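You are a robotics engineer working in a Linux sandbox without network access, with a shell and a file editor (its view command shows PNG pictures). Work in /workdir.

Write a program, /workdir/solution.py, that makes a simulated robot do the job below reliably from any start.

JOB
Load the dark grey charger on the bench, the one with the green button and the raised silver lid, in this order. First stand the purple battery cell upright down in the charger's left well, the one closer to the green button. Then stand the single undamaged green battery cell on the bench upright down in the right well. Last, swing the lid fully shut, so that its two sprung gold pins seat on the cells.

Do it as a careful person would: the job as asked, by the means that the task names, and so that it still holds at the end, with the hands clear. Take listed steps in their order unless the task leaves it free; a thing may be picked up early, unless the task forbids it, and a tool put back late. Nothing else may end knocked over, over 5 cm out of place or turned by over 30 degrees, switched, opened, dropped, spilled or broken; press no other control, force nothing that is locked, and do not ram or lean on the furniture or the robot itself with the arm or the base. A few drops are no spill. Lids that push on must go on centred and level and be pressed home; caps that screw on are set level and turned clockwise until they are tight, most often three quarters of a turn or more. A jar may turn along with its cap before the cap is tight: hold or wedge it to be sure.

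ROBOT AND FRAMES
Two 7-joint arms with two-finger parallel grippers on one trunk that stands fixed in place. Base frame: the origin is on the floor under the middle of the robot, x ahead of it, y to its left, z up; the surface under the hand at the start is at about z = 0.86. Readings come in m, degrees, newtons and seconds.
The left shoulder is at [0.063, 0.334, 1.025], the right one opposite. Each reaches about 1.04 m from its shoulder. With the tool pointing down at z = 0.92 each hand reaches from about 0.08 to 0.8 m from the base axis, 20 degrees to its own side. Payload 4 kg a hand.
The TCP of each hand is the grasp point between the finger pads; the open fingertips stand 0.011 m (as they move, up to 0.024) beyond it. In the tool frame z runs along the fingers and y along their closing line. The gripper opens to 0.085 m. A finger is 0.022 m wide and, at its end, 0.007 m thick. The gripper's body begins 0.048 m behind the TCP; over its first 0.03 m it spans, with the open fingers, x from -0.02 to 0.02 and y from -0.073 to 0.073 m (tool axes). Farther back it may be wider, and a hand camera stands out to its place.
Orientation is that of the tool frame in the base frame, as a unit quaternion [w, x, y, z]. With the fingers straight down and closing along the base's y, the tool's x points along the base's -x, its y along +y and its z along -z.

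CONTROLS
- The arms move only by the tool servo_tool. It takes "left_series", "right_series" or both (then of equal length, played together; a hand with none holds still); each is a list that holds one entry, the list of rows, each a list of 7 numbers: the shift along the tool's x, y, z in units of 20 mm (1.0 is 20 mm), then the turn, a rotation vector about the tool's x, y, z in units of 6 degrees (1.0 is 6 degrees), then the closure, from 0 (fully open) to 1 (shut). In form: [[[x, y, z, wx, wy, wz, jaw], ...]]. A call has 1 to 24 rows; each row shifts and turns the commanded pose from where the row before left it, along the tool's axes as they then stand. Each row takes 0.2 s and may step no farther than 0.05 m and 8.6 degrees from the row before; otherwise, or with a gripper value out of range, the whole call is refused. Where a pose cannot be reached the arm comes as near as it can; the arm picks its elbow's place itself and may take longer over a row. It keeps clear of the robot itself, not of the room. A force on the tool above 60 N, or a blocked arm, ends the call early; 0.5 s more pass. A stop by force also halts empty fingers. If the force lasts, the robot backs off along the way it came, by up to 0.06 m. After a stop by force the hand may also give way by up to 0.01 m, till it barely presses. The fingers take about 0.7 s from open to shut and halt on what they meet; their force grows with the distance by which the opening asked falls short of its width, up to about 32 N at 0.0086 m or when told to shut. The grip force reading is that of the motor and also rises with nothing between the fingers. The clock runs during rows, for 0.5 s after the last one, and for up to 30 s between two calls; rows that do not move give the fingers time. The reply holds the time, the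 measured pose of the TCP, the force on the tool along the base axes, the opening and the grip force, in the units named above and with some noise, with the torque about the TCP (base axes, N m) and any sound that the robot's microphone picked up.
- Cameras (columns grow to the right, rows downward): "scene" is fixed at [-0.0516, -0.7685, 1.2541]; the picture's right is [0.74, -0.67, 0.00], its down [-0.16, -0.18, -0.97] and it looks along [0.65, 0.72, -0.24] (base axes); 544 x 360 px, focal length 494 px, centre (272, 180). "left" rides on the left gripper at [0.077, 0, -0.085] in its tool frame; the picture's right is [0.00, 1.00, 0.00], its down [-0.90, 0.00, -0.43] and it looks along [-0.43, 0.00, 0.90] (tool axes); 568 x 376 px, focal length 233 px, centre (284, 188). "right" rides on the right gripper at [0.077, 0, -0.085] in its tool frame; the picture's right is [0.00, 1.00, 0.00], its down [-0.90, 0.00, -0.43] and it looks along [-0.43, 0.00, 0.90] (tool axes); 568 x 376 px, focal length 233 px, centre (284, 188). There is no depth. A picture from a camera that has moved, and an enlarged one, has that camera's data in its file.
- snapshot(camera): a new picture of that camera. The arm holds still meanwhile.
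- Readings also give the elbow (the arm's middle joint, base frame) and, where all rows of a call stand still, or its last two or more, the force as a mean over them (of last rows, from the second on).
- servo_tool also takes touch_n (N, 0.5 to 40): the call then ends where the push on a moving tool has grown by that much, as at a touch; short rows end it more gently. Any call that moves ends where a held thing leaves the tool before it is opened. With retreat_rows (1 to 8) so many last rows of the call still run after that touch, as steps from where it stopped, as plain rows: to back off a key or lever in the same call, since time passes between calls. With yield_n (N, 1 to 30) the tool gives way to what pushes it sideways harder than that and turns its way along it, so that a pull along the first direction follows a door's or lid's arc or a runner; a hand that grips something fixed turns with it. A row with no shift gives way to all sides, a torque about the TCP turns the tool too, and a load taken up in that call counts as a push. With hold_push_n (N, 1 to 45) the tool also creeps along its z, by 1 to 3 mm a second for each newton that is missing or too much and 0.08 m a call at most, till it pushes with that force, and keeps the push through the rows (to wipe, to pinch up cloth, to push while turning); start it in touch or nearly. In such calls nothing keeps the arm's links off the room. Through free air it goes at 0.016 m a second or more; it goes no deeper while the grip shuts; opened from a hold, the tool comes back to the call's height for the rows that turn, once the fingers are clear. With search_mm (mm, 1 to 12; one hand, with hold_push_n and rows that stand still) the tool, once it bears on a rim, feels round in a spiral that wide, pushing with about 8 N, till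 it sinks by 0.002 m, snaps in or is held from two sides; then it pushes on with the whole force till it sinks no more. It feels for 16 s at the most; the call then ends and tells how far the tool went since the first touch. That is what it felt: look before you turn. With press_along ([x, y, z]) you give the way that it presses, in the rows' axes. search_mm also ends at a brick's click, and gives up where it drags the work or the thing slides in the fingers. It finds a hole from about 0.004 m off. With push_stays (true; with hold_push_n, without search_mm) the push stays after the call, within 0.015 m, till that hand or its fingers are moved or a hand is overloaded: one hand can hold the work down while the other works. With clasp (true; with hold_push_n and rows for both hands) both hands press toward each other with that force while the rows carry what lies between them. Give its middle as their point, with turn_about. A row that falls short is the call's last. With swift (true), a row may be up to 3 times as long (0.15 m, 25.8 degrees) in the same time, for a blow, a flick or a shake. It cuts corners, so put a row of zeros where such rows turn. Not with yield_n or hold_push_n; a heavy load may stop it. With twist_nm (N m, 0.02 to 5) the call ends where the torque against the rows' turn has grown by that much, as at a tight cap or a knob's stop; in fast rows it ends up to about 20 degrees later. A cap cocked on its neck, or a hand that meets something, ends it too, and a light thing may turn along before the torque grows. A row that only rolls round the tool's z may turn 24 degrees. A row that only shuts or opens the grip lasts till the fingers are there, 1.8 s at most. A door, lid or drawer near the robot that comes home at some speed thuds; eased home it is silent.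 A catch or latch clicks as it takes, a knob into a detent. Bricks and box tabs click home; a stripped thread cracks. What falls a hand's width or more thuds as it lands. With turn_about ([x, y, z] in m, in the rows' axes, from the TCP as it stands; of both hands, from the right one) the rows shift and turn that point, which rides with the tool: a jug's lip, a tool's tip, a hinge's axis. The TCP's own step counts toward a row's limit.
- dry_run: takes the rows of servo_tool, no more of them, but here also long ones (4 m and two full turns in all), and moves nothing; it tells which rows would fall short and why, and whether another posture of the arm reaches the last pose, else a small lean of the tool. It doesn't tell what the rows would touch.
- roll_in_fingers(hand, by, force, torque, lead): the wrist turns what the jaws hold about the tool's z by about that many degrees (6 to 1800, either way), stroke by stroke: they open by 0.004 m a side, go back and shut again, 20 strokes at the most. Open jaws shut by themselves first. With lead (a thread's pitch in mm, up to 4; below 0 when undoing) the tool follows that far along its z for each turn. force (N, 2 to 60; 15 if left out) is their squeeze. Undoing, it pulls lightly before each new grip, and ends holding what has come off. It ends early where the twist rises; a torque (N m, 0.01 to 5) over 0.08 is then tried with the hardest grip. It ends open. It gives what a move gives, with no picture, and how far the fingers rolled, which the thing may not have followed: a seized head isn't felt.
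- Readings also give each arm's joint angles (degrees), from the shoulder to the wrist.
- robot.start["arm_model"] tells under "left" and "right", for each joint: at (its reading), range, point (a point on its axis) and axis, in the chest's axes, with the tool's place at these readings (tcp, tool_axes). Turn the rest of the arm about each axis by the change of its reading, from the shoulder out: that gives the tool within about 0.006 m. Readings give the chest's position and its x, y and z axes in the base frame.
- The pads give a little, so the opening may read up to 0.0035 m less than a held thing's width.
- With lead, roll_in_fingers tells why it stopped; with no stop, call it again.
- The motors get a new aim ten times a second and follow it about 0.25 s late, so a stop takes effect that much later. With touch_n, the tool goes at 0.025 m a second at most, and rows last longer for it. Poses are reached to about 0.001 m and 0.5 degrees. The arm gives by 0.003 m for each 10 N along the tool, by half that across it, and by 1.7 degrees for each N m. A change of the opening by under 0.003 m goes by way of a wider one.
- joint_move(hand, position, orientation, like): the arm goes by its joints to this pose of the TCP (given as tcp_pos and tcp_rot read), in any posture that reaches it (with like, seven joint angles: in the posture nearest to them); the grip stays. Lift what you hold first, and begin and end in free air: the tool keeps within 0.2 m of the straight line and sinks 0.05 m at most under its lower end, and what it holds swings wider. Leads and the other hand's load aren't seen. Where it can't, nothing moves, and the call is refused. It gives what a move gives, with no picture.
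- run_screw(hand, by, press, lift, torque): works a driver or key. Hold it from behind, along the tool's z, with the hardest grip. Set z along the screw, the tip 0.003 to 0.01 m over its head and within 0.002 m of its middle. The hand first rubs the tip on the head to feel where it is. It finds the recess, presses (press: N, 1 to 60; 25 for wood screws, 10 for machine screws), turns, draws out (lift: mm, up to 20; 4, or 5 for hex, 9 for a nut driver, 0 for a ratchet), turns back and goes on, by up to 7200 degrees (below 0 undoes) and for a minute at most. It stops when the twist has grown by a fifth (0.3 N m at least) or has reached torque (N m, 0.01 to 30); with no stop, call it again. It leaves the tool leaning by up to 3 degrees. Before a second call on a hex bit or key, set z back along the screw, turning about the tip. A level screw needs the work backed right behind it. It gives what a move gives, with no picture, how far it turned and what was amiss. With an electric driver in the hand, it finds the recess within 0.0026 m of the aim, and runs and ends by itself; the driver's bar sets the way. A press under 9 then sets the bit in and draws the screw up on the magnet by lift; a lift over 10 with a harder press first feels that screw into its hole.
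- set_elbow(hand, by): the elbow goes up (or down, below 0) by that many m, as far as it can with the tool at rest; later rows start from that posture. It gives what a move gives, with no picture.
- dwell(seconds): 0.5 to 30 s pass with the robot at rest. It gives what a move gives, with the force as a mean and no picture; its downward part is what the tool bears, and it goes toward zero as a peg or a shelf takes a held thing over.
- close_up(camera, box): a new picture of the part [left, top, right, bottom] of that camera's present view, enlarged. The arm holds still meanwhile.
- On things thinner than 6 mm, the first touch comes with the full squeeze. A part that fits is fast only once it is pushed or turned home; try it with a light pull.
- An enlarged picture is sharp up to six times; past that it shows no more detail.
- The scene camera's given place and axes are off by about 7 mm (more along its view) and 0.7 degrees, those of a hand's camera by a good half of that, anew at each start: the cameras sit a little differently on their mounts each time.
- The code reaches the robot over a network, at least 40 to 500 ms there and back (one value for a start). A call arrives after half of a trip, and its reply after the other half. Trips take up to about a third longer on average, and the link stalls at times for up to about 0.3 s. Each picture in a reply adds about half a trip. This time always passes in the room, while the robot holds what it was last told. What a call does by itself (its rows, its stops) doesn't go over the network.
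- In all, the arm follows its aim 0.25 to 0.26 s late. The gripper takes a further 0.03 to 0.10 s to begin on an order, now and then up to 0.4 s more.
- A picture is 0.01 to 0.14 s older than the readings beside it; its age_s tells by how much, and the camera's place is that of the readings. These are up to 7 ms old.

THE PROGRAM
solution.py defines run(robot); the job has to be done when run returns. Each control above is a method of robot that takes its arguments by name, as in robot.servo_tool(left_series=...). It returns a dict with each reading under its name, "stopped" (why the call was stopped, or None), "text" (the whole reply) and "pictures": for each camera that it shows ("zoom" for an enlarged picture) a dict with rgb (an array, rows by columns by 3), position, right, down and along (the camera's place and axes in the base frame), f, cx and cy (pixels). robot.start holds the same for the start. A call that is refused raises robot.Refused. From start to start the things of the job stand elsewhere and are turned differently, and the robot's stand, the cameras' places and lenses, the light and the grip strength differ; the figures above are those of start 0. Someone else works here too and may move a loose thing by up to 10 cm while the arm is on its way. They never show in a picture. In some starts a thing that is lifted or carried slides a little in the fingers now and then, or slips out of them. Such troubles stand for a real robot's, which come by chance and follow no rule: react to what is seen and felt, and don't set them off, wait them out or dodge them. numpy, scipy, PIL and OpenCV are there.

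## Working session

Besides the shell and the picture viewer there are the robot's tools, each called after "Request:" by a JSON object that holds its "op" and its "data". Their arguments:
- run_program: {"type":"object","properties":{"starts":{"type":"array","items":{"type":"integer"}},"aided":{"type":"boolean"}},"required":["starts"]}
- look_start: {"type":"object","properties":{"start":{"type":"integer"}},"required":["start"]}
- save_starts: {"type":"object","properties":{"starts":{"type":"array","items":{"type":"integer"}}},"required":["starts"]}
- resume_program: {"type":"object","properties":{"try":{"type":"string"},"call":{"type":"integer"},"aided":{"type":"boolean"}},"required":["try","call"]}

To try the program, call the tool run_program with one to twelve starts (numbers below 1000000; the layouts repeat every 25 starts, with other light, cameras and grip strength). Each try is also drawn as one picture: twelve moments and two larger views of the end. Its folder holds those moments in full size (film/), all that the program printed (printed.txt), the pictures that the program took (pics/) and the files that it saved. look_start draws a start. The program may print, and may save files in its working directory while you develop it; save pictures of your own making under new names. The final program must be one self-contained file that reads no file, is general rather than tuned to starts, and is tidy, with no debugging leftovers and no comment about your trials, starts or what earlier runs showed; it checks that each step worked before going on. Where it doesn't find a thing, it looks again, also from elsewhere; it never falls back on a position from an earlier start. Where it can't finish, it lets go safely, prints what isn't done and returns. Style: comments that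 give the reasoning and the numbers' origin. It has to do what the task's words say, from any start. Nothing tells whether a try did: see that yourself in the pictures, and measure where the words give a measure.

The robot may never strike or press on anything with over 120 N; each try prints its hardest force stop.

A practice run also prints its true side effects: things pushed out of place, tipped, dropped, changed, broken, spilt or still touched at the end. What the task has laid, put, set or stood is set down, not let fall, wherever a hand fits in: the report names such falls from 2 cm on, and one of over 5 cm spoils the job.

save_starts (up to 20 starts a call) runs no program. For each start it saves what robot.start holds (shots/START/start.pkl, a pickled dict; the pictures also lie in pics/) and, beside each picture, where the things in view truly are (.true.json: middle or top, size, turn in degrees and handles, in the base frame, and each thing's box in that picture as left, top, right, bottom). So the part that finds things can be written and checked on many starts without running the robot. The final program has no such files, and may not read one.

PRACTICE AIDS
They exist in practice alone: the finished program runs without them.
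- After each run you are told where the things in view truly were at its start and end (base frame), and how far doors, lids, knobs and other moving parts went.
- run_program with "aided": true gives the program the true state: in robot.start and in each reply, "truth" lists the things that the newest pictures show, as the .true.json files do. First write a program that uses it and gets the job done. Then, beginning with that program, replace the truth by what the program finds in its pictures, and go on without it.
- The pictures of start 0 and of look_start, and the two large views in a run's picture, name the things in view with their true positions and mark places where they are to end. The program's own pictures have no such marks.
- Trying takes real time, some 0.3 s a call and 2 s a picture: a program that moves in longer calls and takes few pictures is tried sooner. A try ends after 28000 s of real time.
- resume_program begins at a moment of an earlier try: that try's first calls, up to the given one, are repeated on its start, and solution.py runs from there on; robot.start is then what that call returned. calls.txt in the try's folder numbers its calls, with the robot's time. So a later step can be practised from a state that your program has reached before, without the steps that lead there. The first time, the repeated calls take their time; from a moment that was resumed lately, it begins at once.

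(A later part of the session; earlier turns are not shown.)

```bash
cd /workdir && ls && wc -l src/*.py && cat src/a_head.py src/b_view.py src/c_arm.py
```

```text
cal.pkl
dev
ds.py
ed.py
kin.py
lg.sh
lib0.py
lib1.py
lib2.py
meas.py
mk.py
mont.py
o1
o2
pics
runs
shots
showfits.py
sm.sh
solution.py
src
src_old
src_v2
start0
stats.py
summ.py
t2.py
t3.py
t4.py
t_cell.py
t_charger.py
t_end.py
t_held.py
t_held2.py
t_refit.py
viz.py
    6 src/_load.py
   53 src/a_head.py
   91 src/b_view.py
  159 src/c_arm.py
  138 src/d_charger.py
  139 src/e_cell.py
  576 src/f_job.py
 1162 total
"""Load the charger: purple cell left, green cell right, then shut the lid.

The right arm does all the work, guided by the camera on its hand. Lengths are
in m, angles in degrees, forces in N, places in the base frame unless said.
"""

from contextlib import suppress
from functools import cached_property
from itertools import product
from typing import NamedTuple

import cv2
import numpy as np
from scipy.optimize import least_squares
from scipy.spatial.transform import Rotation

UP = np.array([0.0, 0.0, 1.0])
BENCH_GUESS = 0.86      # from the task's text; the pictures of the charger refine it


class Setback(Exception):
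    """A step has not worked; the text says what was amiss."""


def vec(*values):
    return np.array(values, float)


def unit(vector):
    return vector / np.linalg.norm(vector, axis=-1, keepdims=True)


def distance(first, second):
    return np.linalg.norm(first - second, axis=-1)


def ring(count):
    """Level unit vectors, evenly spread round the circle."""
    angles = np.linspace(0, 2 * np.pi, count, endpoint=False)
    return np.c_[np.cos(angles), np.sin(angles), np.zeros(count)]


def turn(rotation_vector):
    return cv2.Rodrigues(np.radians(rotation_vector))[0]


def turn_between(first, second):
    """The rotation vector, in the axes of `first`, that leads to `second`."""
    return Rotation.from_matrix(first.T @ second).as_rotvec(degrees=True)


def angle_of(across, along):
    return np.degrees(np.arctan2(across, along))


# ----------------------------------------------------------------------- pictures

# Hue range and least saturation of the coloured things, once the picture is
# balanced so that the bench is grey. Their hues then lie near 266, 86, 132 and
# 40; the bounds run about half way to the next colour at the bench.
COLOURS = {"purple": (243, 305, 0.15), "green": (66, 112, 0.15),
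           "button": (115, 165, 0.3), "gold": (22, 60, 0.3)}


class View:
    """A picture with its camera.

    `mount` corrects the camera's place and axes, `cast` its colours.
    """

    def __init__(self, picture, mount=np.zeros(6), cast=np.ones(3)):
        self.picture, self.rgb, self.cast = picture, picture["rgb"], cast
        axes = np.array([picture["right"], picture["down"], picture["along"]]).T
        self.origin = picture["position"] + axes @ mount[:3]
        self.axes = axes @ turn(mount[3:])
        self.focal = picture["f"]
        # Pixel n covers the picture coordinates from n to n + 1.
        self.centre = vec(picture["cx"], picture["cy"]) - 0.5
        self.size = vec(self.rgb.shape[1], self.rgb.shape[0])

    @cached_property
    def balanced(self):
        return cv2.GaussianBlur((self.rgb / self.cast / 255).astype(np.float32), (0, 0), 0.7)

    @cached_property
    def grey(self):
        return self.balanced.mean(axis=2)

    def project(self, points):
        local = (points - self.origin) @ self.axes
        return self.centre + self.focal * local[..., :2] / np.maximum(local[..., 2:], 1e-3)

    def shows(self, points):
        pixels = self.project(points)
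        return ((pixels > 1) & (pixels < self.size - 2)).all(axis=-1)

    def on_level(self, pixels, height):
        """Where the pixels' rays meet the level plane at this height."""
        rays = (pixels - self.centre) / self.focal @ self.axes[:, :2].T + self.axes[:, 2]
        return self.origin + rays * (height - self.origin[2]) / rays[..., 2:]

    def scale(self, point):
        """Pixels per metre at a point."""
        return self.focal / max((point - self.origin) @ self.axes[:, 2], 1e-3)

    def sample(self, image, points):
        """The image's values at a two-dimensional array of points in space."""
        return cv2.remap(image, self.project(points).astype(np.float32), None, cv2.INTER_LINEAR,
                         borderMode=cv2.BORDER_REPLICATE)

    def outlines(self, colour):
        """The outlines, in pixels, of the patches of this colour; the largest first."""
        low, high, least = COLOURS[colour]
        hue, saturation, value = cv2.split(cv2.cvtColor(self.balanced, cv2.COLOR_RGB2HSV))
        chroma = saturation * value * ((hue > low) & (hue < high))
        # Near black the hue is only grain. A blurred edge lies where the chroma
        # has fallen to half, whatever the brightness behind it.
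        floor = np.maximum(0.04, cv2.dilate(chroma, np.ones((5, 5))) / 2)
        mask = ((saturation > least) & (chroma > floor)).astype(np.uint8)
        mask = cv2.morphologyEx(mask, cv2.MORPH_OPEN, np.ones((3, 3)))
        found, _ = cv2.findContours(mask, cv2.RETR_EXTERNAL, cv2.CHAIN_APPROX_NONE)
        return [outline[:, 0] for outline in sorted(found, key=cv2.contourArea, reverse=True)]


def colour_cast(rgb):
    """The bench's colour in a picture from above: the brighter pixels of its near half."""
    pixels = rgb[:len(rgb) // 2].reshape(-1, 3) + 1.0
    bright = pixels[pixels.mean(axis=1) >= np.median(pixels.mean(axis=1))]
    return np.median(bright / bright.mean(axis=1, keepdims=True), axis=0)


def hull_distance(corners, pixels):
    """How far each pixel lies outside (negative: inside) the convex hull of the corners."""
    hull = corners[cv2.convexHull(corners.astype(np.float32), returnPoints=False)[:, 0]]
    normals = unit((np.roll(hull, -1, axis=0) - hull) @ [[0, -1], [1, 0]])
    return (pixels @ normals.T - (hull * normals).sum(axis=1)).max(axis=1)


def clear_of(view, outline, *shapes):
    """The part of an outline that does not lie on these shapes, given by their corners."""
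    for corners in shapes:
        margin = 0.0005 * view.scale(corners.mean(axis=0))
        outline = outline[hull_distance(view.project(corners), outline) > margin]
    return outline


# --------------------------------------------------------------------------- arms

class Pose(NamedTuple):
    """The tool pointing down, with its tips leaning toward the heading.

    The camera is behind. The closing line is across the heading, and level
    but for `roll`, which only measured poses have.
    """

    pos: np.ndarray
    heading: float
    lean: float
    roll: float = 0.0

    @property
    def rot(self):
        return turn(self.heading * UP) @ turn([self.roll, 0, 0]) @ turn([0, 180 - self.lean, 0])

    def shifted(self, shift):
        return self._replace(pos=self.pos + shift)

    def not_below(self, height):
        return self.shifted(max(0, height - self.pos[2]) * UP)

    def steps_to(self, goal, length, angle):
        """Evenly spaced poses up to the goal, no farther apart than this."""
        spin = distance(vec(*goal[1:]), vec(*self[1:]))
        count = int(max(distance(goal.pos, self.pos) / length, spin / angle)) + 1
        return [Pose(*(old + (new - old) * step / count for old, new in zip(self, goal)))
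                for step in range(1, count + 1)]


class Arm:
    """One arm with its camera. `pos` and `rot` are measured, `aim` is commanded."""

    OPEN = 0.085

    def __init__(self, robot, side):
        self.robot, self.side = robot, side
        self.closure = 0.0
        self.mount, self.cast = np.zeros(6), np.ones(3)
        self.aim = Pose(np.zeros(3), 0, 0)
        self.read(robot.start)
        self.aim_here()
        # The camera in the tool's axes, to tell beforehand what it will show.
        picture = dict(robot.start["pictures"][side])
        picture["position"] = picture["position"] - self.pos
        self.camera = picture | {key: self.rot.T @ picture[key]
                                 for key in ("position", "right", "down", "along")}

    def call(self, control, **arguments):
        try:
            return getattr(self.robot, control)(**arguments)
        except self.robot.Refused as refusal:
            raise Setback(f"{control} was refused ({refusal})") from refusal

    def read(self, reply):
        self.rot = Rotation.from_quat(np.roll(reply[self.side + "_tcp_rot"], -1)).as_matrix()
        self.pos = np.array(reply[self.side + "_tcp_pos"])
        self.gap = reply[self.side + "_finger_gap"]

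    def aim_here(self):
        """Reckon further rows from where the tool really is."""
        heading = angle_of(-self.rot[0, 1], self.rot[1, 1])
        heading += 360 * round((self.aim.heading - heading) / 360)
        self.aim = Pose(self.pos, heading, angle_of(-self.rot[2, 0], -self.rot[2, 2]),
                        np.degrees(np.arcsin(self.rot[2, 1])))

    def series(self, poses):
        """A row to each pose, in the tool's units of 20 mm and 6 degrees."""
        rows = [[*(old.rot.T @ (new.pos - old.pos) / 0.02).tolist(),
                 *(turn_between(old.rot, new.rot) / 6).tolist(), self.closure]
                for old, new in zip([self.aim, *poses], poses)]
        return {self.side + "_series": [rows]}

    def reaches(self, poses):
        reply = self.call("dry_run", **self.series(poses))
        return "fall short" not in reply["text"]

    def follow(self, poses, **options):
        """Go through the poses, 24 to a call. False if a call ended early."""
        for first in range(0, len(poses), 24):
            part = poses[first:first + 24]
            reply = self.call("servo_tool", **self.series(part), **options)
            self.read(reply)
            self.aim = part[-1]
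            if reply["stopped"] or "out of reach" in reply["text"]:
                self.aim_here()
                return False
        return True

    def move(self, goal, step=0.035, **options):
        """A straight move; a row may be 0.05 m and 8.6 degrees at most."""
        return self.follow(self.aim.steps_to(goal, step, 7), **options)

    def nudge(self, shift, **options):
        return self.move(self.aim.shifted(shift), **options)

    def settle(self, goal, tolerance):
        """Take out the few millimetres by which the joints stick short of their aim."""
        for _ in range(4):
            self.aim_here()
            error = goal.pos - self.pos
            if np.linalg.norm(error) < tolerance and np.linalg.norm(turn_between(self.rot, goal.rot)) < 1:
                break
            self.move(goal.shifted(-0.2 * error))

    def set_gap(self, gap):
        """Ask the fingers for an opening; 0 is the full squeeze."""
        closure = float(np.clip(1 - gap / self.OPEN, 0, 1))
        if closure != self.closure:
            self.closure = closure
            self.follow([self.aim])

    def swing(self, goal, posture):
        """Go by the joints, into the posture nearest to the given angles."""
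        orientation = np.roll(Rotation.from_matrix(goal.rot).as_quat(), 1)
        try:
            self.read(self.call("joint_move", hand=self.side, position=goal.pos.tolist(),
                                orientation=orientation.tolist(), like=posture))
        except Setback:
            # The posture only gives the joints more room; the pose is what matters.
            self.move(goal)
        self.aim_here()

    def look(self):
        picture = self.call("snapshot", camera=self.side)["pictures"][self.side]
        return View(picture, self.mount, self.cast)

    def zoom(self, points, margin):
        """An enlarged picture of these points and a margin round them."""
        view = View(self.camera, self.mount)
        points = (points - self.pos) @ self.rot
        pixels, border = view.project(points), margin * view.scale(points.mean(axis=0))
        low = np.clip(pixels.min(axis=0) - border, 0, view.size - 40)
        high = np.clip(pixels.max(axis=0) + border, low + 40, view.size)
        reply = self.call("close_up", camera=self.side, box=[int(edge) for edge in (*low, *high)])
        return View(reply["pictures"]["zoom"], self.mount, self.cast)


def hand_points(gap):
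    """Points all through the hand, in tool axes.

    Each box is one half of a part; the sizes are from the task's text and
    from side views of the hand.
    """
    pad = gap / 2
    boxes = [((-0.011, pad, -0.015), (0.011, pad + 0.014, 0.024)),      # finger
             ((-0.014, pad, -0.045), (0.014, pad + 0.035, -0.015)),     # its links
             ((-0.020, 0, -0.095), (0.020, 0.070, -0.045)),             # palm and knuckles
             ((-0.052, 0, -0.095), (0.090, 0.020, -0.081)),             # plug and camera
             ((-0.052, 0, -0.120), (0.101, 0.020, -0.100)),
             ((-0.045, 0, -0.300), (0.045, 0.045, -0.100)),             # wrist
             ((0.035, 0, -0.175), (0.082, 0.050, -0.130))]              # its bracket
    half = np.array([point for box in boxes for point in product(
        *(np.linspace(low, high, int((high - low) / 0.012) + 2) for low, high in zip(*box)))])
    return np.r_[half, half * [1, -1, 1]]
```

```bash
cd /workdir && cat src/f_job.py
```

```text
# ------------------------------------------------------------------------ the job

# Lean of the tool on an upright cell: enough to keep the wrist off the raised
# lid and within reach, little enough to keep the fingers off the post.
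LEAN = 18

# From here the camera shows nearly all of the bench, and with these joint
# angles (elbow up and out) the wrist can turn any way on its way down.
HOME, HOME_POSTURE = Pose(vec(0.36, -0.08, 1.17), 0, LEAN), [24, 2, -28, 84, 15, 83, 128]

# The other lookouts show its near edge, its sides and what the fingers or the charger hide.
LOOKOUTS = [HOME, Pose(vec(0.33, -0.20, 1.15), 0, -5), Pose(vec(0.42, 0.06, 1.15), 20, 5),
            Pose(vec(0.52, -0.25, 1.15), -40, 5), Pose(vec(0.58, -0.08, 1.15), 0, 0)]

# Poses in the charger's frame to measure the wells from. The first also shows
# the button and the lid. They differ in distance, lean and heading, which
# tells an error of the camera's mount from a shift of the charger.
WELL_VIEWS = [((-0.04, 0, 0.19), 0, 18), ((0, 0, 0.085), 0, 18), ((-0.03, 0, 0.10), 0, 35),
              ((-0.05, -0.04, 0.10), -70, 5), ((-0.02, -0.03, 0.11), -45, 12)]

# Poses in the charger's frame that show the underside of the raised lid.
LID_VIEWS = [((-0.04, 0, 0.19), 0, 18), ((-0.08, 0, 0.19), 0, 45), ((-0.06, -0.04, 0.20), 20, 30)]


class Job:
    def __init__(self, robot):
        self.robot = robot
        self.arm = Arm(robot, "right")
        self.charger = None
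        self.survey = None      # the last picture of the bench from a lookout
        self.cells = {}         # the cells that are not in the hand, as last seen
        self.tops = {}          # the relief of each cell's upper end, as first seen
        self.blocked = []       # grips on the way to which the hand met something
        self.loaded = set()     # the colours of those that sit in their wells
        self.held = None        # the cell in the hand, in tool axes
        self.lid = "raised"     # then "lowered", then "shut"

    # ................................................................. getting about

    def clearance(self, points, ignore=None):
        """The least distance of the points from the charger and the cells."""
        if self.charger is None:
            return np.inf
        boxes = list(self.charger.SOLIDS)
        for colour, cell in self.cells.items():
            if colour != ignore:
                rims = self.charger.local(cell.rims)
                boxes.append((rims.min(axis=0), rims.max(axis=0)))
        points = self.charger.local(points)
        return min(distance(points, np.clip(points, low, high)).min() for low, high in boxes)

    def is_clear(self, poses, shape, margin, height=0.001, ignore=None):
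        """Whether a shape, in tool axes, stays this far off things and above the bench."""
        floor = height + (self.charger.bench if self.charger else BENCH_GUESS)
        placed = (pose.pos + shape @ pose.rot.T for pose in poses)
        return all(points[:, 2].min() > floor and self.clearance(points, ignore) > margin
                   for points in placed)

    def travel(self, goal, then=()):
        """Go to a pose by the lowest way that is clear: up, across, down.

        Nothing moves, and the answer is False, if the arm cannot get there or
        on through the poses `then`. The wrist may turn either way round.
        """
        arm, start = self.arm, self.arm.aim
        shape, margin = hand_points(arm.gap), 0.012
        if self.held:
            # A held cell gets more room, since it may slide on the way.
            shape, margin = np.r_[shape, self.held.rims, [self.held.centre]], 0.025
        if not self.is_clear([goal], shape, 0.008):
            return False
        spin = (goal.heading - start.heading + 180) % 360 - 180
        for spin in (spin, spin - np.copysign(360, spin)):
            end, *after = (pose._replace(heading=pose.heading - goal.heading + start.heading + spin)
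                           for pose in (goal, *then))
            for height in np.arange(min(start.pos[2], end.pos[2]), 1.3, 0.015):
                first, last = start.not_below(height), end.not_below(height)
                # Across it goes higher than a standing cell, the tallest loose thing here.
                if self.is_clear([first, *first.steps_to(last, 0.02, 10)], shape, margin, Cell.LENGTH + 0.01):
                    break
            if arm.reaches([first, *first.steps_to(last, 0.1, 30), end, *after]):
                for corner in (first, last, end):
                    if distance(corner.pos, arm.aim.pos) > 0.001 or corner is last:
                        if not arm.move(corner):
                            lost = self.held and arm.gap < Cell.GONE
                            raise Setback("the cell slipped out" if lost else "the hand was stopped on its way")
                arm.settle(end, 0.003)
                return True
        return False

    def travel_to_any(self, goals, what):
        for goal in goals:
            if self.travel(goal):
                return
        raise Setback(f"the arm cannot get {what}")

    def go_home(self):
        """Back over the middle of the bench, with the joints unwound."""
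        if not self.travel(HOME):
            self.arm.move(self.arm.aim.not_below(HOME.pos[2]))
        self.arm.swing(HOME, HOME_POSTURE)

    def lookouts(self):
        """Pictures of the bench from one lookout after the other."""
        self.go_home()
        self.arm.set_gap(Arm.OPEN)
        for pose in LOOKOUTS:
            if pose is HOME or self.travel(pose):
                self.survey = self.arm.look()
                yield self.survey

    def get_ready(self):
        """Park the left arm aside, and bring the right one over the bench, elbow up."""
        Arm(self.robot, "left").swing(Pose(vec(0.33, 0.47, 1.18), 60, 0), [-20, 0, 0, 80, 0, 95, 145])
        self.arm.swing(HOME, HOME_POSTURE)
        self.arm.cast = colour_cast(self.arm.look().rgb)

    # ........................................................... finding the charger

    def find_charger(self):
        for view in self.lookouts():
            for button in find_buttons(view):
                self.charger = None
                if self.travel(charger_with(button, 0).pose(*WELL_VIEWS[0])) and self.measure_charger():
                    return
        raise Setback("the charger is not to be seen")

    def measure_charger(self):
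        """From above a green button: find the wells beside it, and calibrate the camera on them."""
        view = self.arm.look()
        # The button is to the left of the wells, so the charger faces the robot.
        matches = [match_wells(view, charger_with(button, heading))
                   for button in find_buttons(view) for heading in range(-60, 61, 3)]
        contrast, self.charger = max(matches, key=lambda match: match[0], default=(0, None))
        # The wells give 0.6 to 0.8, other dark things no more than 0.3.
        if contrast < 0.4:
            return False
        sightings = []
        for pose in WELL_VIEWS:
            if len(sightings) < 4 and self.travel(self.charger.pose(*pose)):
                view = self.arm.zoom(self.charger.mouths(), 0.028)
                contrast, match = match_wells(view, self.charger)
                if contrast > 0.4:
                    sightings.append((view.picture, mouth_edges(view, match)))
        if len(sightings) < 3:
            return False
        charger, mount, misfit = fit_charger(sightings, self.charger)
        if not misfit < 0.0003:
            return False
        self.charger, self.arm.mount = charger, mount
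        return True

    # ................................................................ finding a cell

    def patches(self, view, colour):
        """Outlines of this colour that are on this bench and no larger than a cell."""
        for outline in view.outlines(colour)[:4]:
            point = view.on_level(outline.mean(axis=0), self.charger.bench + 0.02)
            area = cv2.contourArea(outline) / view.scale(point) ** 2
            x, y, _ = self.charger.local(point)
            # A cell covers 12 square centimetres from the side, and may be partly hidden.
            if 1e-4 < area < 3e-3 and -0.6 < x < 0.25 and -0.3 < y < 0.6:
                yield outline

    def note_cells(self, view):
        """Keep track of the loose cells that a picture shows, so as to stay clear of them."""
        for colour in Charger.WELLS.keys() - self.loaded:
            fits = [recognise(view, outline, self.charger.bench) for outline in self.patches(view, colour)]
            if fits:
                self.cells[colour] = max(fits, key=lambda fit: fit[1])[0]

    def find_cell(self, colour):
        for view in self.lookouts():
            self.note_cells(view)
            for outline in self.patches(view, colour):
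                rough, _ = recognise(view, outline, self.charger.bench)
                cell = self.inspect(colour, rough)
                if cell:
                    self.cells[colour] = cell
                    return cell if cell.stands else self.right_way_up(colour, cell)
        raise Setback(f"the {colour} cell is not to be seen")

    def inspect(self, colour, rough):
        """Go close to what may be the cell and measure it; None if it is not there."""
        arm, bench = self.arm, self.charger.bench
        if not any(self.travel(Pose(vec(*rough.centre[:2], bench + height), heading, lean))
                   for height, lean, heading in product((0.14, 0.22), (LEAN, 40, 0), (0, -30, 30))):
            return None
        # The whole picture first: the cell may have been moved meanwhile.
        view = arm.look()
        self.note_cells(view)
        outline = min(self.patches(view, colour), default=None,
                      key=lambda outline: distance(outline.mean(axis=0), view.project(rough.centre)))
        if outline is None:
            return None
        rough, _ = recognise(view, outline, bench)
        view = arm.zoom(rough.rims, 0.015)
        outline = outline_at(view, colour, rough)
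        if len(outline) < 50:
            return None
        cell, share = recognise(view, outline, bench)
        if share < 0.55:
            return None
        if cell.stands:
            self.tops.setdefault(colour, relief(view, cell))
        return cell

    def right_way_up(self, colour, cell):
        """Look at both ends of a fallen cell, and take for its top the one that was up before."""
        def mismatch(way):
            self.go_home()
            beyond = way.top + 0.02 * way.axis
            if not any(self.travel(Pose(beyond + height * UP, way.to_foot + heading, lean))
                       for height, lean, heading in product((0.11, 0.18), (20, 0), (0, -35, 35))):
                # Half way between a like and an unlike end, so that the other one decides.
                return 0.09
            view, way = self.look_again(colour, way, 0.02)
            return abs(relief(view, way) - self.tops.get(colour, 0))

        cell = min(cell, cell.reversed(), key=mismatch)
        self.go_home()
        return cell

    def look_again(self, colour, cell, tolerance):
        """A new picture and the cell in it; a setback if it is no longer where it was."""
        view = self.arm.zoom(cell.rims, 0.015)
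        again, share = fit_cell(view, outline_at(view, colour, cell), [cell], vec(0.01, 0.01, 0, 0, 0, 10))
        if share < 0.5 or distance(again.centre, cell.centre) > tolerance:
            raise Setback(f"the {colour} cell is no longer where it was")
        return view, again

    # ................................................................ picking it up

    def grips(self, cell):
        """Poses to grip a cell in, the most useful first."""
        if cell.stands:
            # Just below the top, the fingers cover 30 of the 37 mm that stay out of
            # the well. The higher grip is for a cell that stands against something.
            for depth, lean, heading in product((0.004, -0.007), (LEAN, 35, 50, 0),
                                                (0, -20, 20, -40, 40, -65, 65, -90, 90)):
                yield Pose(cell.top - depth * cell.axis, self.charger.heading + heading, lean)
            return
        # A fallen cell is taken near its top, with the tips leaning back toward
        # its foot: a quarter turn forward then stands it up with the hand above
        # the bench. The other grips only serve to lay it where that one is in reach;
        # if they are askew, the fingers turn the cell as they shut.
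        to_stand = product((0.02, 0.01), [180], (-35, -25, -45))
        to_carry = ((along, side + skew, lean) for skew, along, lean, side in product(
            (0, -25, 25), (0, 0.022, -0.022), (0, -30, 30), (0, 180)))
        floor = max(self.charger.bench, cell.rims[:, 2].min())
        for along, heading, lean in (*to_stand, *to_carry):
            pose = Pose(cell.centre + along * cell.axis, cell.to_foot + heading, lean)
            # Draw back till the fingertips' lowest corner is 3 mm above what it lies on.
            corner = pose.pos[2] + 0.024 * pose.rot[2, 2] - 0.011 * abs(pose.rot[2, 0])
            yield pose.shifted((floor + 0.003 - corner) / pose.rot[2, 2] * pose.rot[:, 2])

    def go_above(self, colour, cell):
        """Choose a grip that is clear of other things and in reach, and go 0.08 m above it."""
        def was_blocked(grip):
            return any(distance(grip.pos, old.pos) < 0.012 and distance(turn_between(grip.rot, old.rot), 0) < 25
                       for old in self.blocked)

        # Wide open where there is room, else with 5 mm to either side of the cell.
        for opening, margin in ((0.045, 0.008), (0.028, 0.001))[bool(self.blocked):]:
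            self.arm.set_gap(opening)
            shape = hand_points(opening)
            for grip in self.grips(cell):
                above = grip.shifted(0.08 * UP)
                if (not was_blocked(grip)
                        and self.is_clear(above.steps_to(grip, 0.015, 10), shape, margin, ignore=colour)
                        and self.travel(above, then=[grip])):
                    return grip._replace(heading=self.arm.aim.heading)
        raise Setback(f"the fingers cannot get at the {colour} cell")

    def pick(self, colour, cell):
        arm = self.arm
        grip = self.go_above(colour, cell)
        _, seen = self.look_again(colour, cell, 0.008)
        grip = grip.shifted(seen.centre - cell.centre)
        arm.move(grip.shifted(0.08 * UP))
        if not arm.move(grip, step=0.01, touch_n=4):
            self.blocked.append(grip)
            raise Setback(f"the hand met something beside the {colour} cell")
        arm.settle(grip, 0.0015)
        _, seen = self.look_again(colour, seen, 0.005)
        if not cell.stands:
            # The pads hold a lying cell only if they reach right down to the bench.
            arm.set_gap(0.028)
            arm.nudge(-0.008 * UP, step=0.002, touch_n=2)
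        seen = seen.seen_from(arm)
        arm.set_gap(0)
        if not Cell.GONE < arm.gap < 0.022:
            raise Setback(f"the fingers did not shut on the {colour} cell")
        # The fingers have centred the cell between them.
        self.held = Cell(seen.centre * [1, 0, 1], unit(seen.axis * [1, 0, 1]))
        del self.cells[colour]
        self.blocked.clear()

    def grip_has_changed(self, colour):
        """Look at the cell in the hand, and note its new pose if it has slid or turned."""
        arm = self.arm
        if arm.gap < Cell.GONE:
            raise Setback(f"the {colour} cell slipped out")
        before = self.held.carried_by(arm)
        view = arm.zoom(before.rims, 0.02)
        # The pads mirror the cell's colour.
        pads = [arm.pos + np.array(list(product((-0.011, 0.011), (0.0085 * side, 0.012 * side), (-0.03, 0.024))))
                @ arm.rot.T for side in (-1, 1)]
        outline = clear_of(view, outline_at(view, colour, before), *pads)
        # Between the pads it can only slide in their plane and turn about the closing line.
        guesses = [Cell(before.centre, turn(angle * arm.rot[:, 1]) @ before.axis) for angle in (0, -35, 35)]
        now, share = fit_cell(view, outline, guesses, vec(0.006, 0.0005, 0.006, 0.5, 25, 0.5), arm.rot)
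        # The pose known from the bench is the better one. A good fit here is right to 2 mm
        # across the line of sight and to 5 degrees, so only more than that counts.
        ends = distance(*(view.project(np.array([cell.foot, cell.top])) for cell in (before, now)))
        slid = ends.max() > 0.0025 * view.scale(now.centre)
        turned = now.axis @ before.axis < np.cos(np.radians(8))
        if share < 0.6 or not (slid or turned):
            return False
        self.held = now.seen_from(arm)
        return True

    # .............................................................. setting it down

    def upright_at(self, foot, heading):
        """The pose in which the held cell stands upright with its foot there."""
        pose = Pose(foot, heading, angle_of(-self.held.axis[0], -self.held.axis[2]))
        return pose.shifted(-pose.rot @ self.held.foot)

    def let_go(self, colour, opening):
        self.cells[colour], self.held = self.held.carried_by(self.arm), None
        self.arm.set_gap(opening)
        self.arm.nudge(0.09 * UP, step=0.02)

    def insert(self, colour):
        """Stand the held cell in its well."""
        arm, charger = self.arm, self.charger
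        mouth = charger.mouth(colour)
        # Opened to 26 mm, the fingers stay 4 mm off the cell in the other well.
        opening = 0.026
        for _ in range(4):
            seated = self.upright_at(mouth - charger.WELL_DEPTH * UP, charger.heading)
            # First with the foot 30 mm higher than the post, then 8 mm above the mouth.
            high, low = (seated.shifted((charger.WELL_DEPTH + lift) * UP) for lift in (0.09, 0.008))
            if not (self.is_clear(high.steps_to(seated, 0.01, 10), hand_points(opening), 0.002)
                    and self.travel(high, then=[seated])):
                raise Setback(f"the {colour} cell needs another grip")
            if self.grip_has_changed(colour):
                continue
            low = low._replace(heading=arm.aim.heading)
            if not arm.move(low, step=0.01, touch_n=3):
                raise Setback(f"the {colour} cell met something above its well")
            arm.settle(low, 0.0008)
            if not self.grip_has_changed(colour):
                break
        else:
            raise Setback(f"the {colour} cell keeps moving in the fingers")

        def short_by():
            return arm.pos[2] - seated.pos[2]

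        # Aim 6 mm past the floor, so that the move ends by touch.
        arm.nudge(-(short_by() + 0.006) * UP, step=0.003, touch_n=3)
        if short_by() > 0.004 and arm.gap > Cell.GONE:
            # It bears on the rim: the well leaves only a millimetre of play.
            arm.follow([arm.aim] * 5, hold_push_n=5, search_mm=5, press_along=(-UP @ arm.rot).tolist())
            arm.aim_here()
        # Two thirds in, the well guides it the rest of the way.
        if short_by() > 0.009:
            raise Setback(f"the {colour} cell did not go into its well")
        self.let_go(colour, opening)

    def lying_at(self, spot, heading):
        """The pose in which the held cell lies there, or as near above as the fingers allow."""
        lean = self.upright_at(spot, heading).lean
        pose = Pose(spot + Cell.RADIUS * UP, heading, lean - np.copysign(90, lean))
        pose = pose.shifted(-pose.rot @ self.held.centre)
        return pose.not_below(spot[2] + 0.003 - (hand_points(0.04) @ pose.rot[2]).min())

    def go_above_bare_bench(self):
        """Hold the cell 0.055 m above a free place, upright if the hand allows it."""
        lean = self.upright_at(np.zeros(3), 0).lean
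        # A heading of -45 degrees runs round the shoulder, so the wrist can lean either
        # way along it. A cell laid down with its top that way can be stood up next.
        ways = [(self.upright_at, 0 if lean > -30 else 180), (self.lying_at, 0 if lean > 0 else 180)]
        # Leaning far back, the camera would see the upright cell only end on.
        for (pose_at, side), heading, spot in product(ways if lean > -30 else ways[::-1], (-45, -15, -75),
                                                      bare_spots(self.survey, self.charger)):
            pose = pose_at(spot, heading + side)
            if (self.is_clear([pose], hand_points(0.04), 0.01)
                    and self.travel(pose.shifted(0.055 * UP), then=[pose.shifted(-0.01 * UP)])):
                return
        raise Setback("there is no room to set the cell down")

    def put_down(self, colour):
        """Set the held cell down on the bench, to be gripped anew."""
        arm = self.arm
        # If no better place can be had, it goes down right where it is, by touch.
        with suppress(Setback):
            for _ in range(3):
                self.go_above_bare_bench()
                if not self.grip_has_changed(colour):
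                    break
        if arm.gap > Cell.GONE:
            lowest = self.held.carried_by(arm).rims[:, 2].min()
            arm.nudge((self.charger.bench - lowest - 0.015) * UP, step=0.004, touch_n=3)
            self.let_go(colour, 0.04)

    def free_hand(self, colour):
        """Set down what the hand still holds, and lift it clear."""
        arm = self.arm
        if self.held and arm.gap > Cell.GONE:
            self.put_down(colour)
        if self.held:
            # It has slipped out. Till it is seen again, it is taken to stand where it fell.
            below = self.held.carried_by(arm).centre
            self.cells[colour] = Cell(vec(*below[:2], self.charger.bench + Cell.LENGTH / 2))
            self.held = None
        arm.set_gap(max(arm.gap + 0.008, 0.026))
        arm.move(arm.aim.not_below(self.charger.bench + 0.14), step=0.02)

    def is_seated(self, colour):
        """Look from above whether the cell stands at the bottom of its well."""
        charger = self.charger
        seated = Cell(charger.mouth(colour) + (Cell.LENGTH / 2 - charger.WELL_DEPTH) * UP)
        self.travel_to_any((charger.pose(charger.WELLS[colour] + height * UP, 0, LEAN)
                            for height in (0.123, 0.16)), "above the wells")
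        view = self.arm.zoom(seated.rims, 0.015)
        mouth = charger.mouth(colour) + charger.MOUTH_RADIUS * Cell.RING
        outline = clear_of(view, outline_at(view, colour, seated), mouth)
        cell, share = fit_cell(view, outline, [seated], vec(0.0005, 0.0005, 0.01, 1, 1, 0))
        if share < 0.5 or distance(cell.top, seated.top) > 0.005:
            self.loaded.discard(colour)
            return False
        self.cells[colour] = seated
        self.loaded.add(colour)
        return True

    def load(self, colour):
        """Get a cell into its well, by way of the bench as often as its grip needs it."""
        for _ in range(10):
            try:
                self.pick(colour, self.find_cell(colour))
                self.insert(colour)
            except Setback as setback:
                print(f"Trying again: {setback}.")
                self.free_hand(colour)
            # Even a cell that has slipped out near its well may have dropped into it.
            cell = self.cells.get(colour)
            if cell and distance(cell.centre, self.charger.mouth(colour)) < 0.1 and self.is_seated(colour):
                return
        raise Setback(f"the {colour} cell could not be loaded")

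    def load_both(self):
        """Purple, then green; the lid may follow only when both are seen in their wells."""
        for _ in range(3):
            for colour in Charger.WELLS:
                if colour not in self.loaded:
                    self.load(colour)
            if all([self.is_seated(colour) for colour in Charger.WELLS]):
                return
        raise Setback("the cells do not stay in their wells")

    # ............................................................. shutting the lid

    def swing_lid(self, angle):
        """Take the raised lid by its sides and bring it down to 15 degrees."""
        arm, charger = self.arm, self.charger

        def arc(lean, step):
            return [Pose(charger.on_lid(charger.LID_GRIP, part), charger.heading, lean)
                    for part in np.linspace(angle, 15, int((angle - 15) / step) + 2)]

        # Leaning about 40 degrees, the hand clears the plate at both ends of the arc.
        for lean in (40, 50, 30):
            grip = arc(lean, 30)[0]
            back = -0.085 * grip.rot[:, 2]
            if self.travel(grip.shifted(back), then=arc(lean, 30)):
                break
        else:
            raise Setback("the arm cannot get at the lid")
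        poses = [pose._replace(heading=arm.aim.heading) for pose in arc(lean, 2.5)]
        try:
            if not arm.move(poses[0], step=0.01, touch_n=5):
                raise Setback("the hand met the lid too early")
            arm.settle(poses[0], 0.002)
            # A squeeze of about 8 N carries the lid and lets it turn between the pads.
            arm.set_gap(charger.LID_WIDTH - 0.004)
            if arm.gap < charger.LID_WIDTH - 0.0025:
                raise Setback("the fingers missed the lid")
            self.lid = "lowered"
            if not arm.follow(poses[1:]) or arm.gap < charger.LID_WIDTH - 0.0025:
                raise Setback("the lid did not follow the hand")
        finally:
            arm.set_gap(Arm.OPEN)
            arm.nudge(back)

    def press_lid(self, angle):
        """Press the lid's handle down from this angle with shut fingers, till the catch takes."""
        arm, charger = self.arm, self.charger

        def on_handle(angle):
            pose = Pose(charger.on_lid(charger.LID_HANDLE, angle), arm.aim.heading, LEAN)
            return pose.shifted(-0.024 * pose.rot[:, 2])

        arm.set_gap(0)
        arm.move(on_handle(angle))
        # The catch takes at about 6 N; 12 N past the shut position is sure of it.
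        arm.follow([on_handle(part) for part in np.arange(angle, 0, -2)], touch_n=12)
        arm.nudge(-0.02 * UP, step=0.002, touch_n=12)
        pressed = arm.pos[2]
        # Unlatched, the sprung pins lift the handle by 4 mm or more: feel where it stays.
        arm.nudge(0.02 * UP)
        touched = not arm.nudge(-0.025 * UP, step=0.002, touch_n=2)
        resting = arm.pos[2]
        arm.nudge(0.06 * UP)
        if not touched or resting > pressed + 0.0025 or abs(pressed - on_handle(0).pos[2]) > 0.004:
            raise Setback("the lid has not latched")

    def find_lid(self):
        """How far the lid is open; None if its pins show from nowhere."""
        self.arm.set_gap(Arm.OPEN)
        for pose in LID_VIEWS:
            pose = self.charger.pose(*pose)
            # Straight up first: the lid may stand anywhere on its arc.
            self.arm.move(self.arm.aim.not_below(pose.pos[2]))
            angle = lid_angle(self.arm.look(), self.charger) if self.travel(pose) else None
            if angle is not None:
                return angle
        return None

    def shut_lid(self):
        angle = self.find_lid()
        if angle is not None:
            self.swing_lid(angle)
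        elif self.lid == "raised":
            raise Setback("the lid is not to be seen")
        # Below some 55 degrees the pins face away from the camera.
        self.press_lid(60 if angle is None else 30)
        self.lid = "shut"

    def withdraw(self):
        with suppress(Setback):
            self.arm.move(self.arm.aim.not_below(HOME.pos[2]))
            self.arm.set_gap(Arm.OPEN)
            self.travel(HOME)

    def left_undone(self):
        cells = [f"the {colour} cell is not in its well" for colour in Charger.WELLS
                 if colour not in self.loaded]
        return cells + ["the lid is not shut"] * (self.lid != "shut")


def insist(step):
    """Do a step, in up to three tries."""
    for _ in range(2):
        try:
            return step()
        except Setback as setback:
            print(f"Trying again: {setback}.")
    return step()


def run(robot):
    job = Job(robot)
    try:
        insist(job.get_ready)
        insist(job.find_charger)
        job.load_both()
        insist(job.shut_lid)
        print("Done: both cells are in their wells and the lid is latched.")
    except Setback as setback:
        print(f"Giving up, as {setback}. Not done: {'; '.join(job.left_undone())}.")
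    job.withdraw()
```

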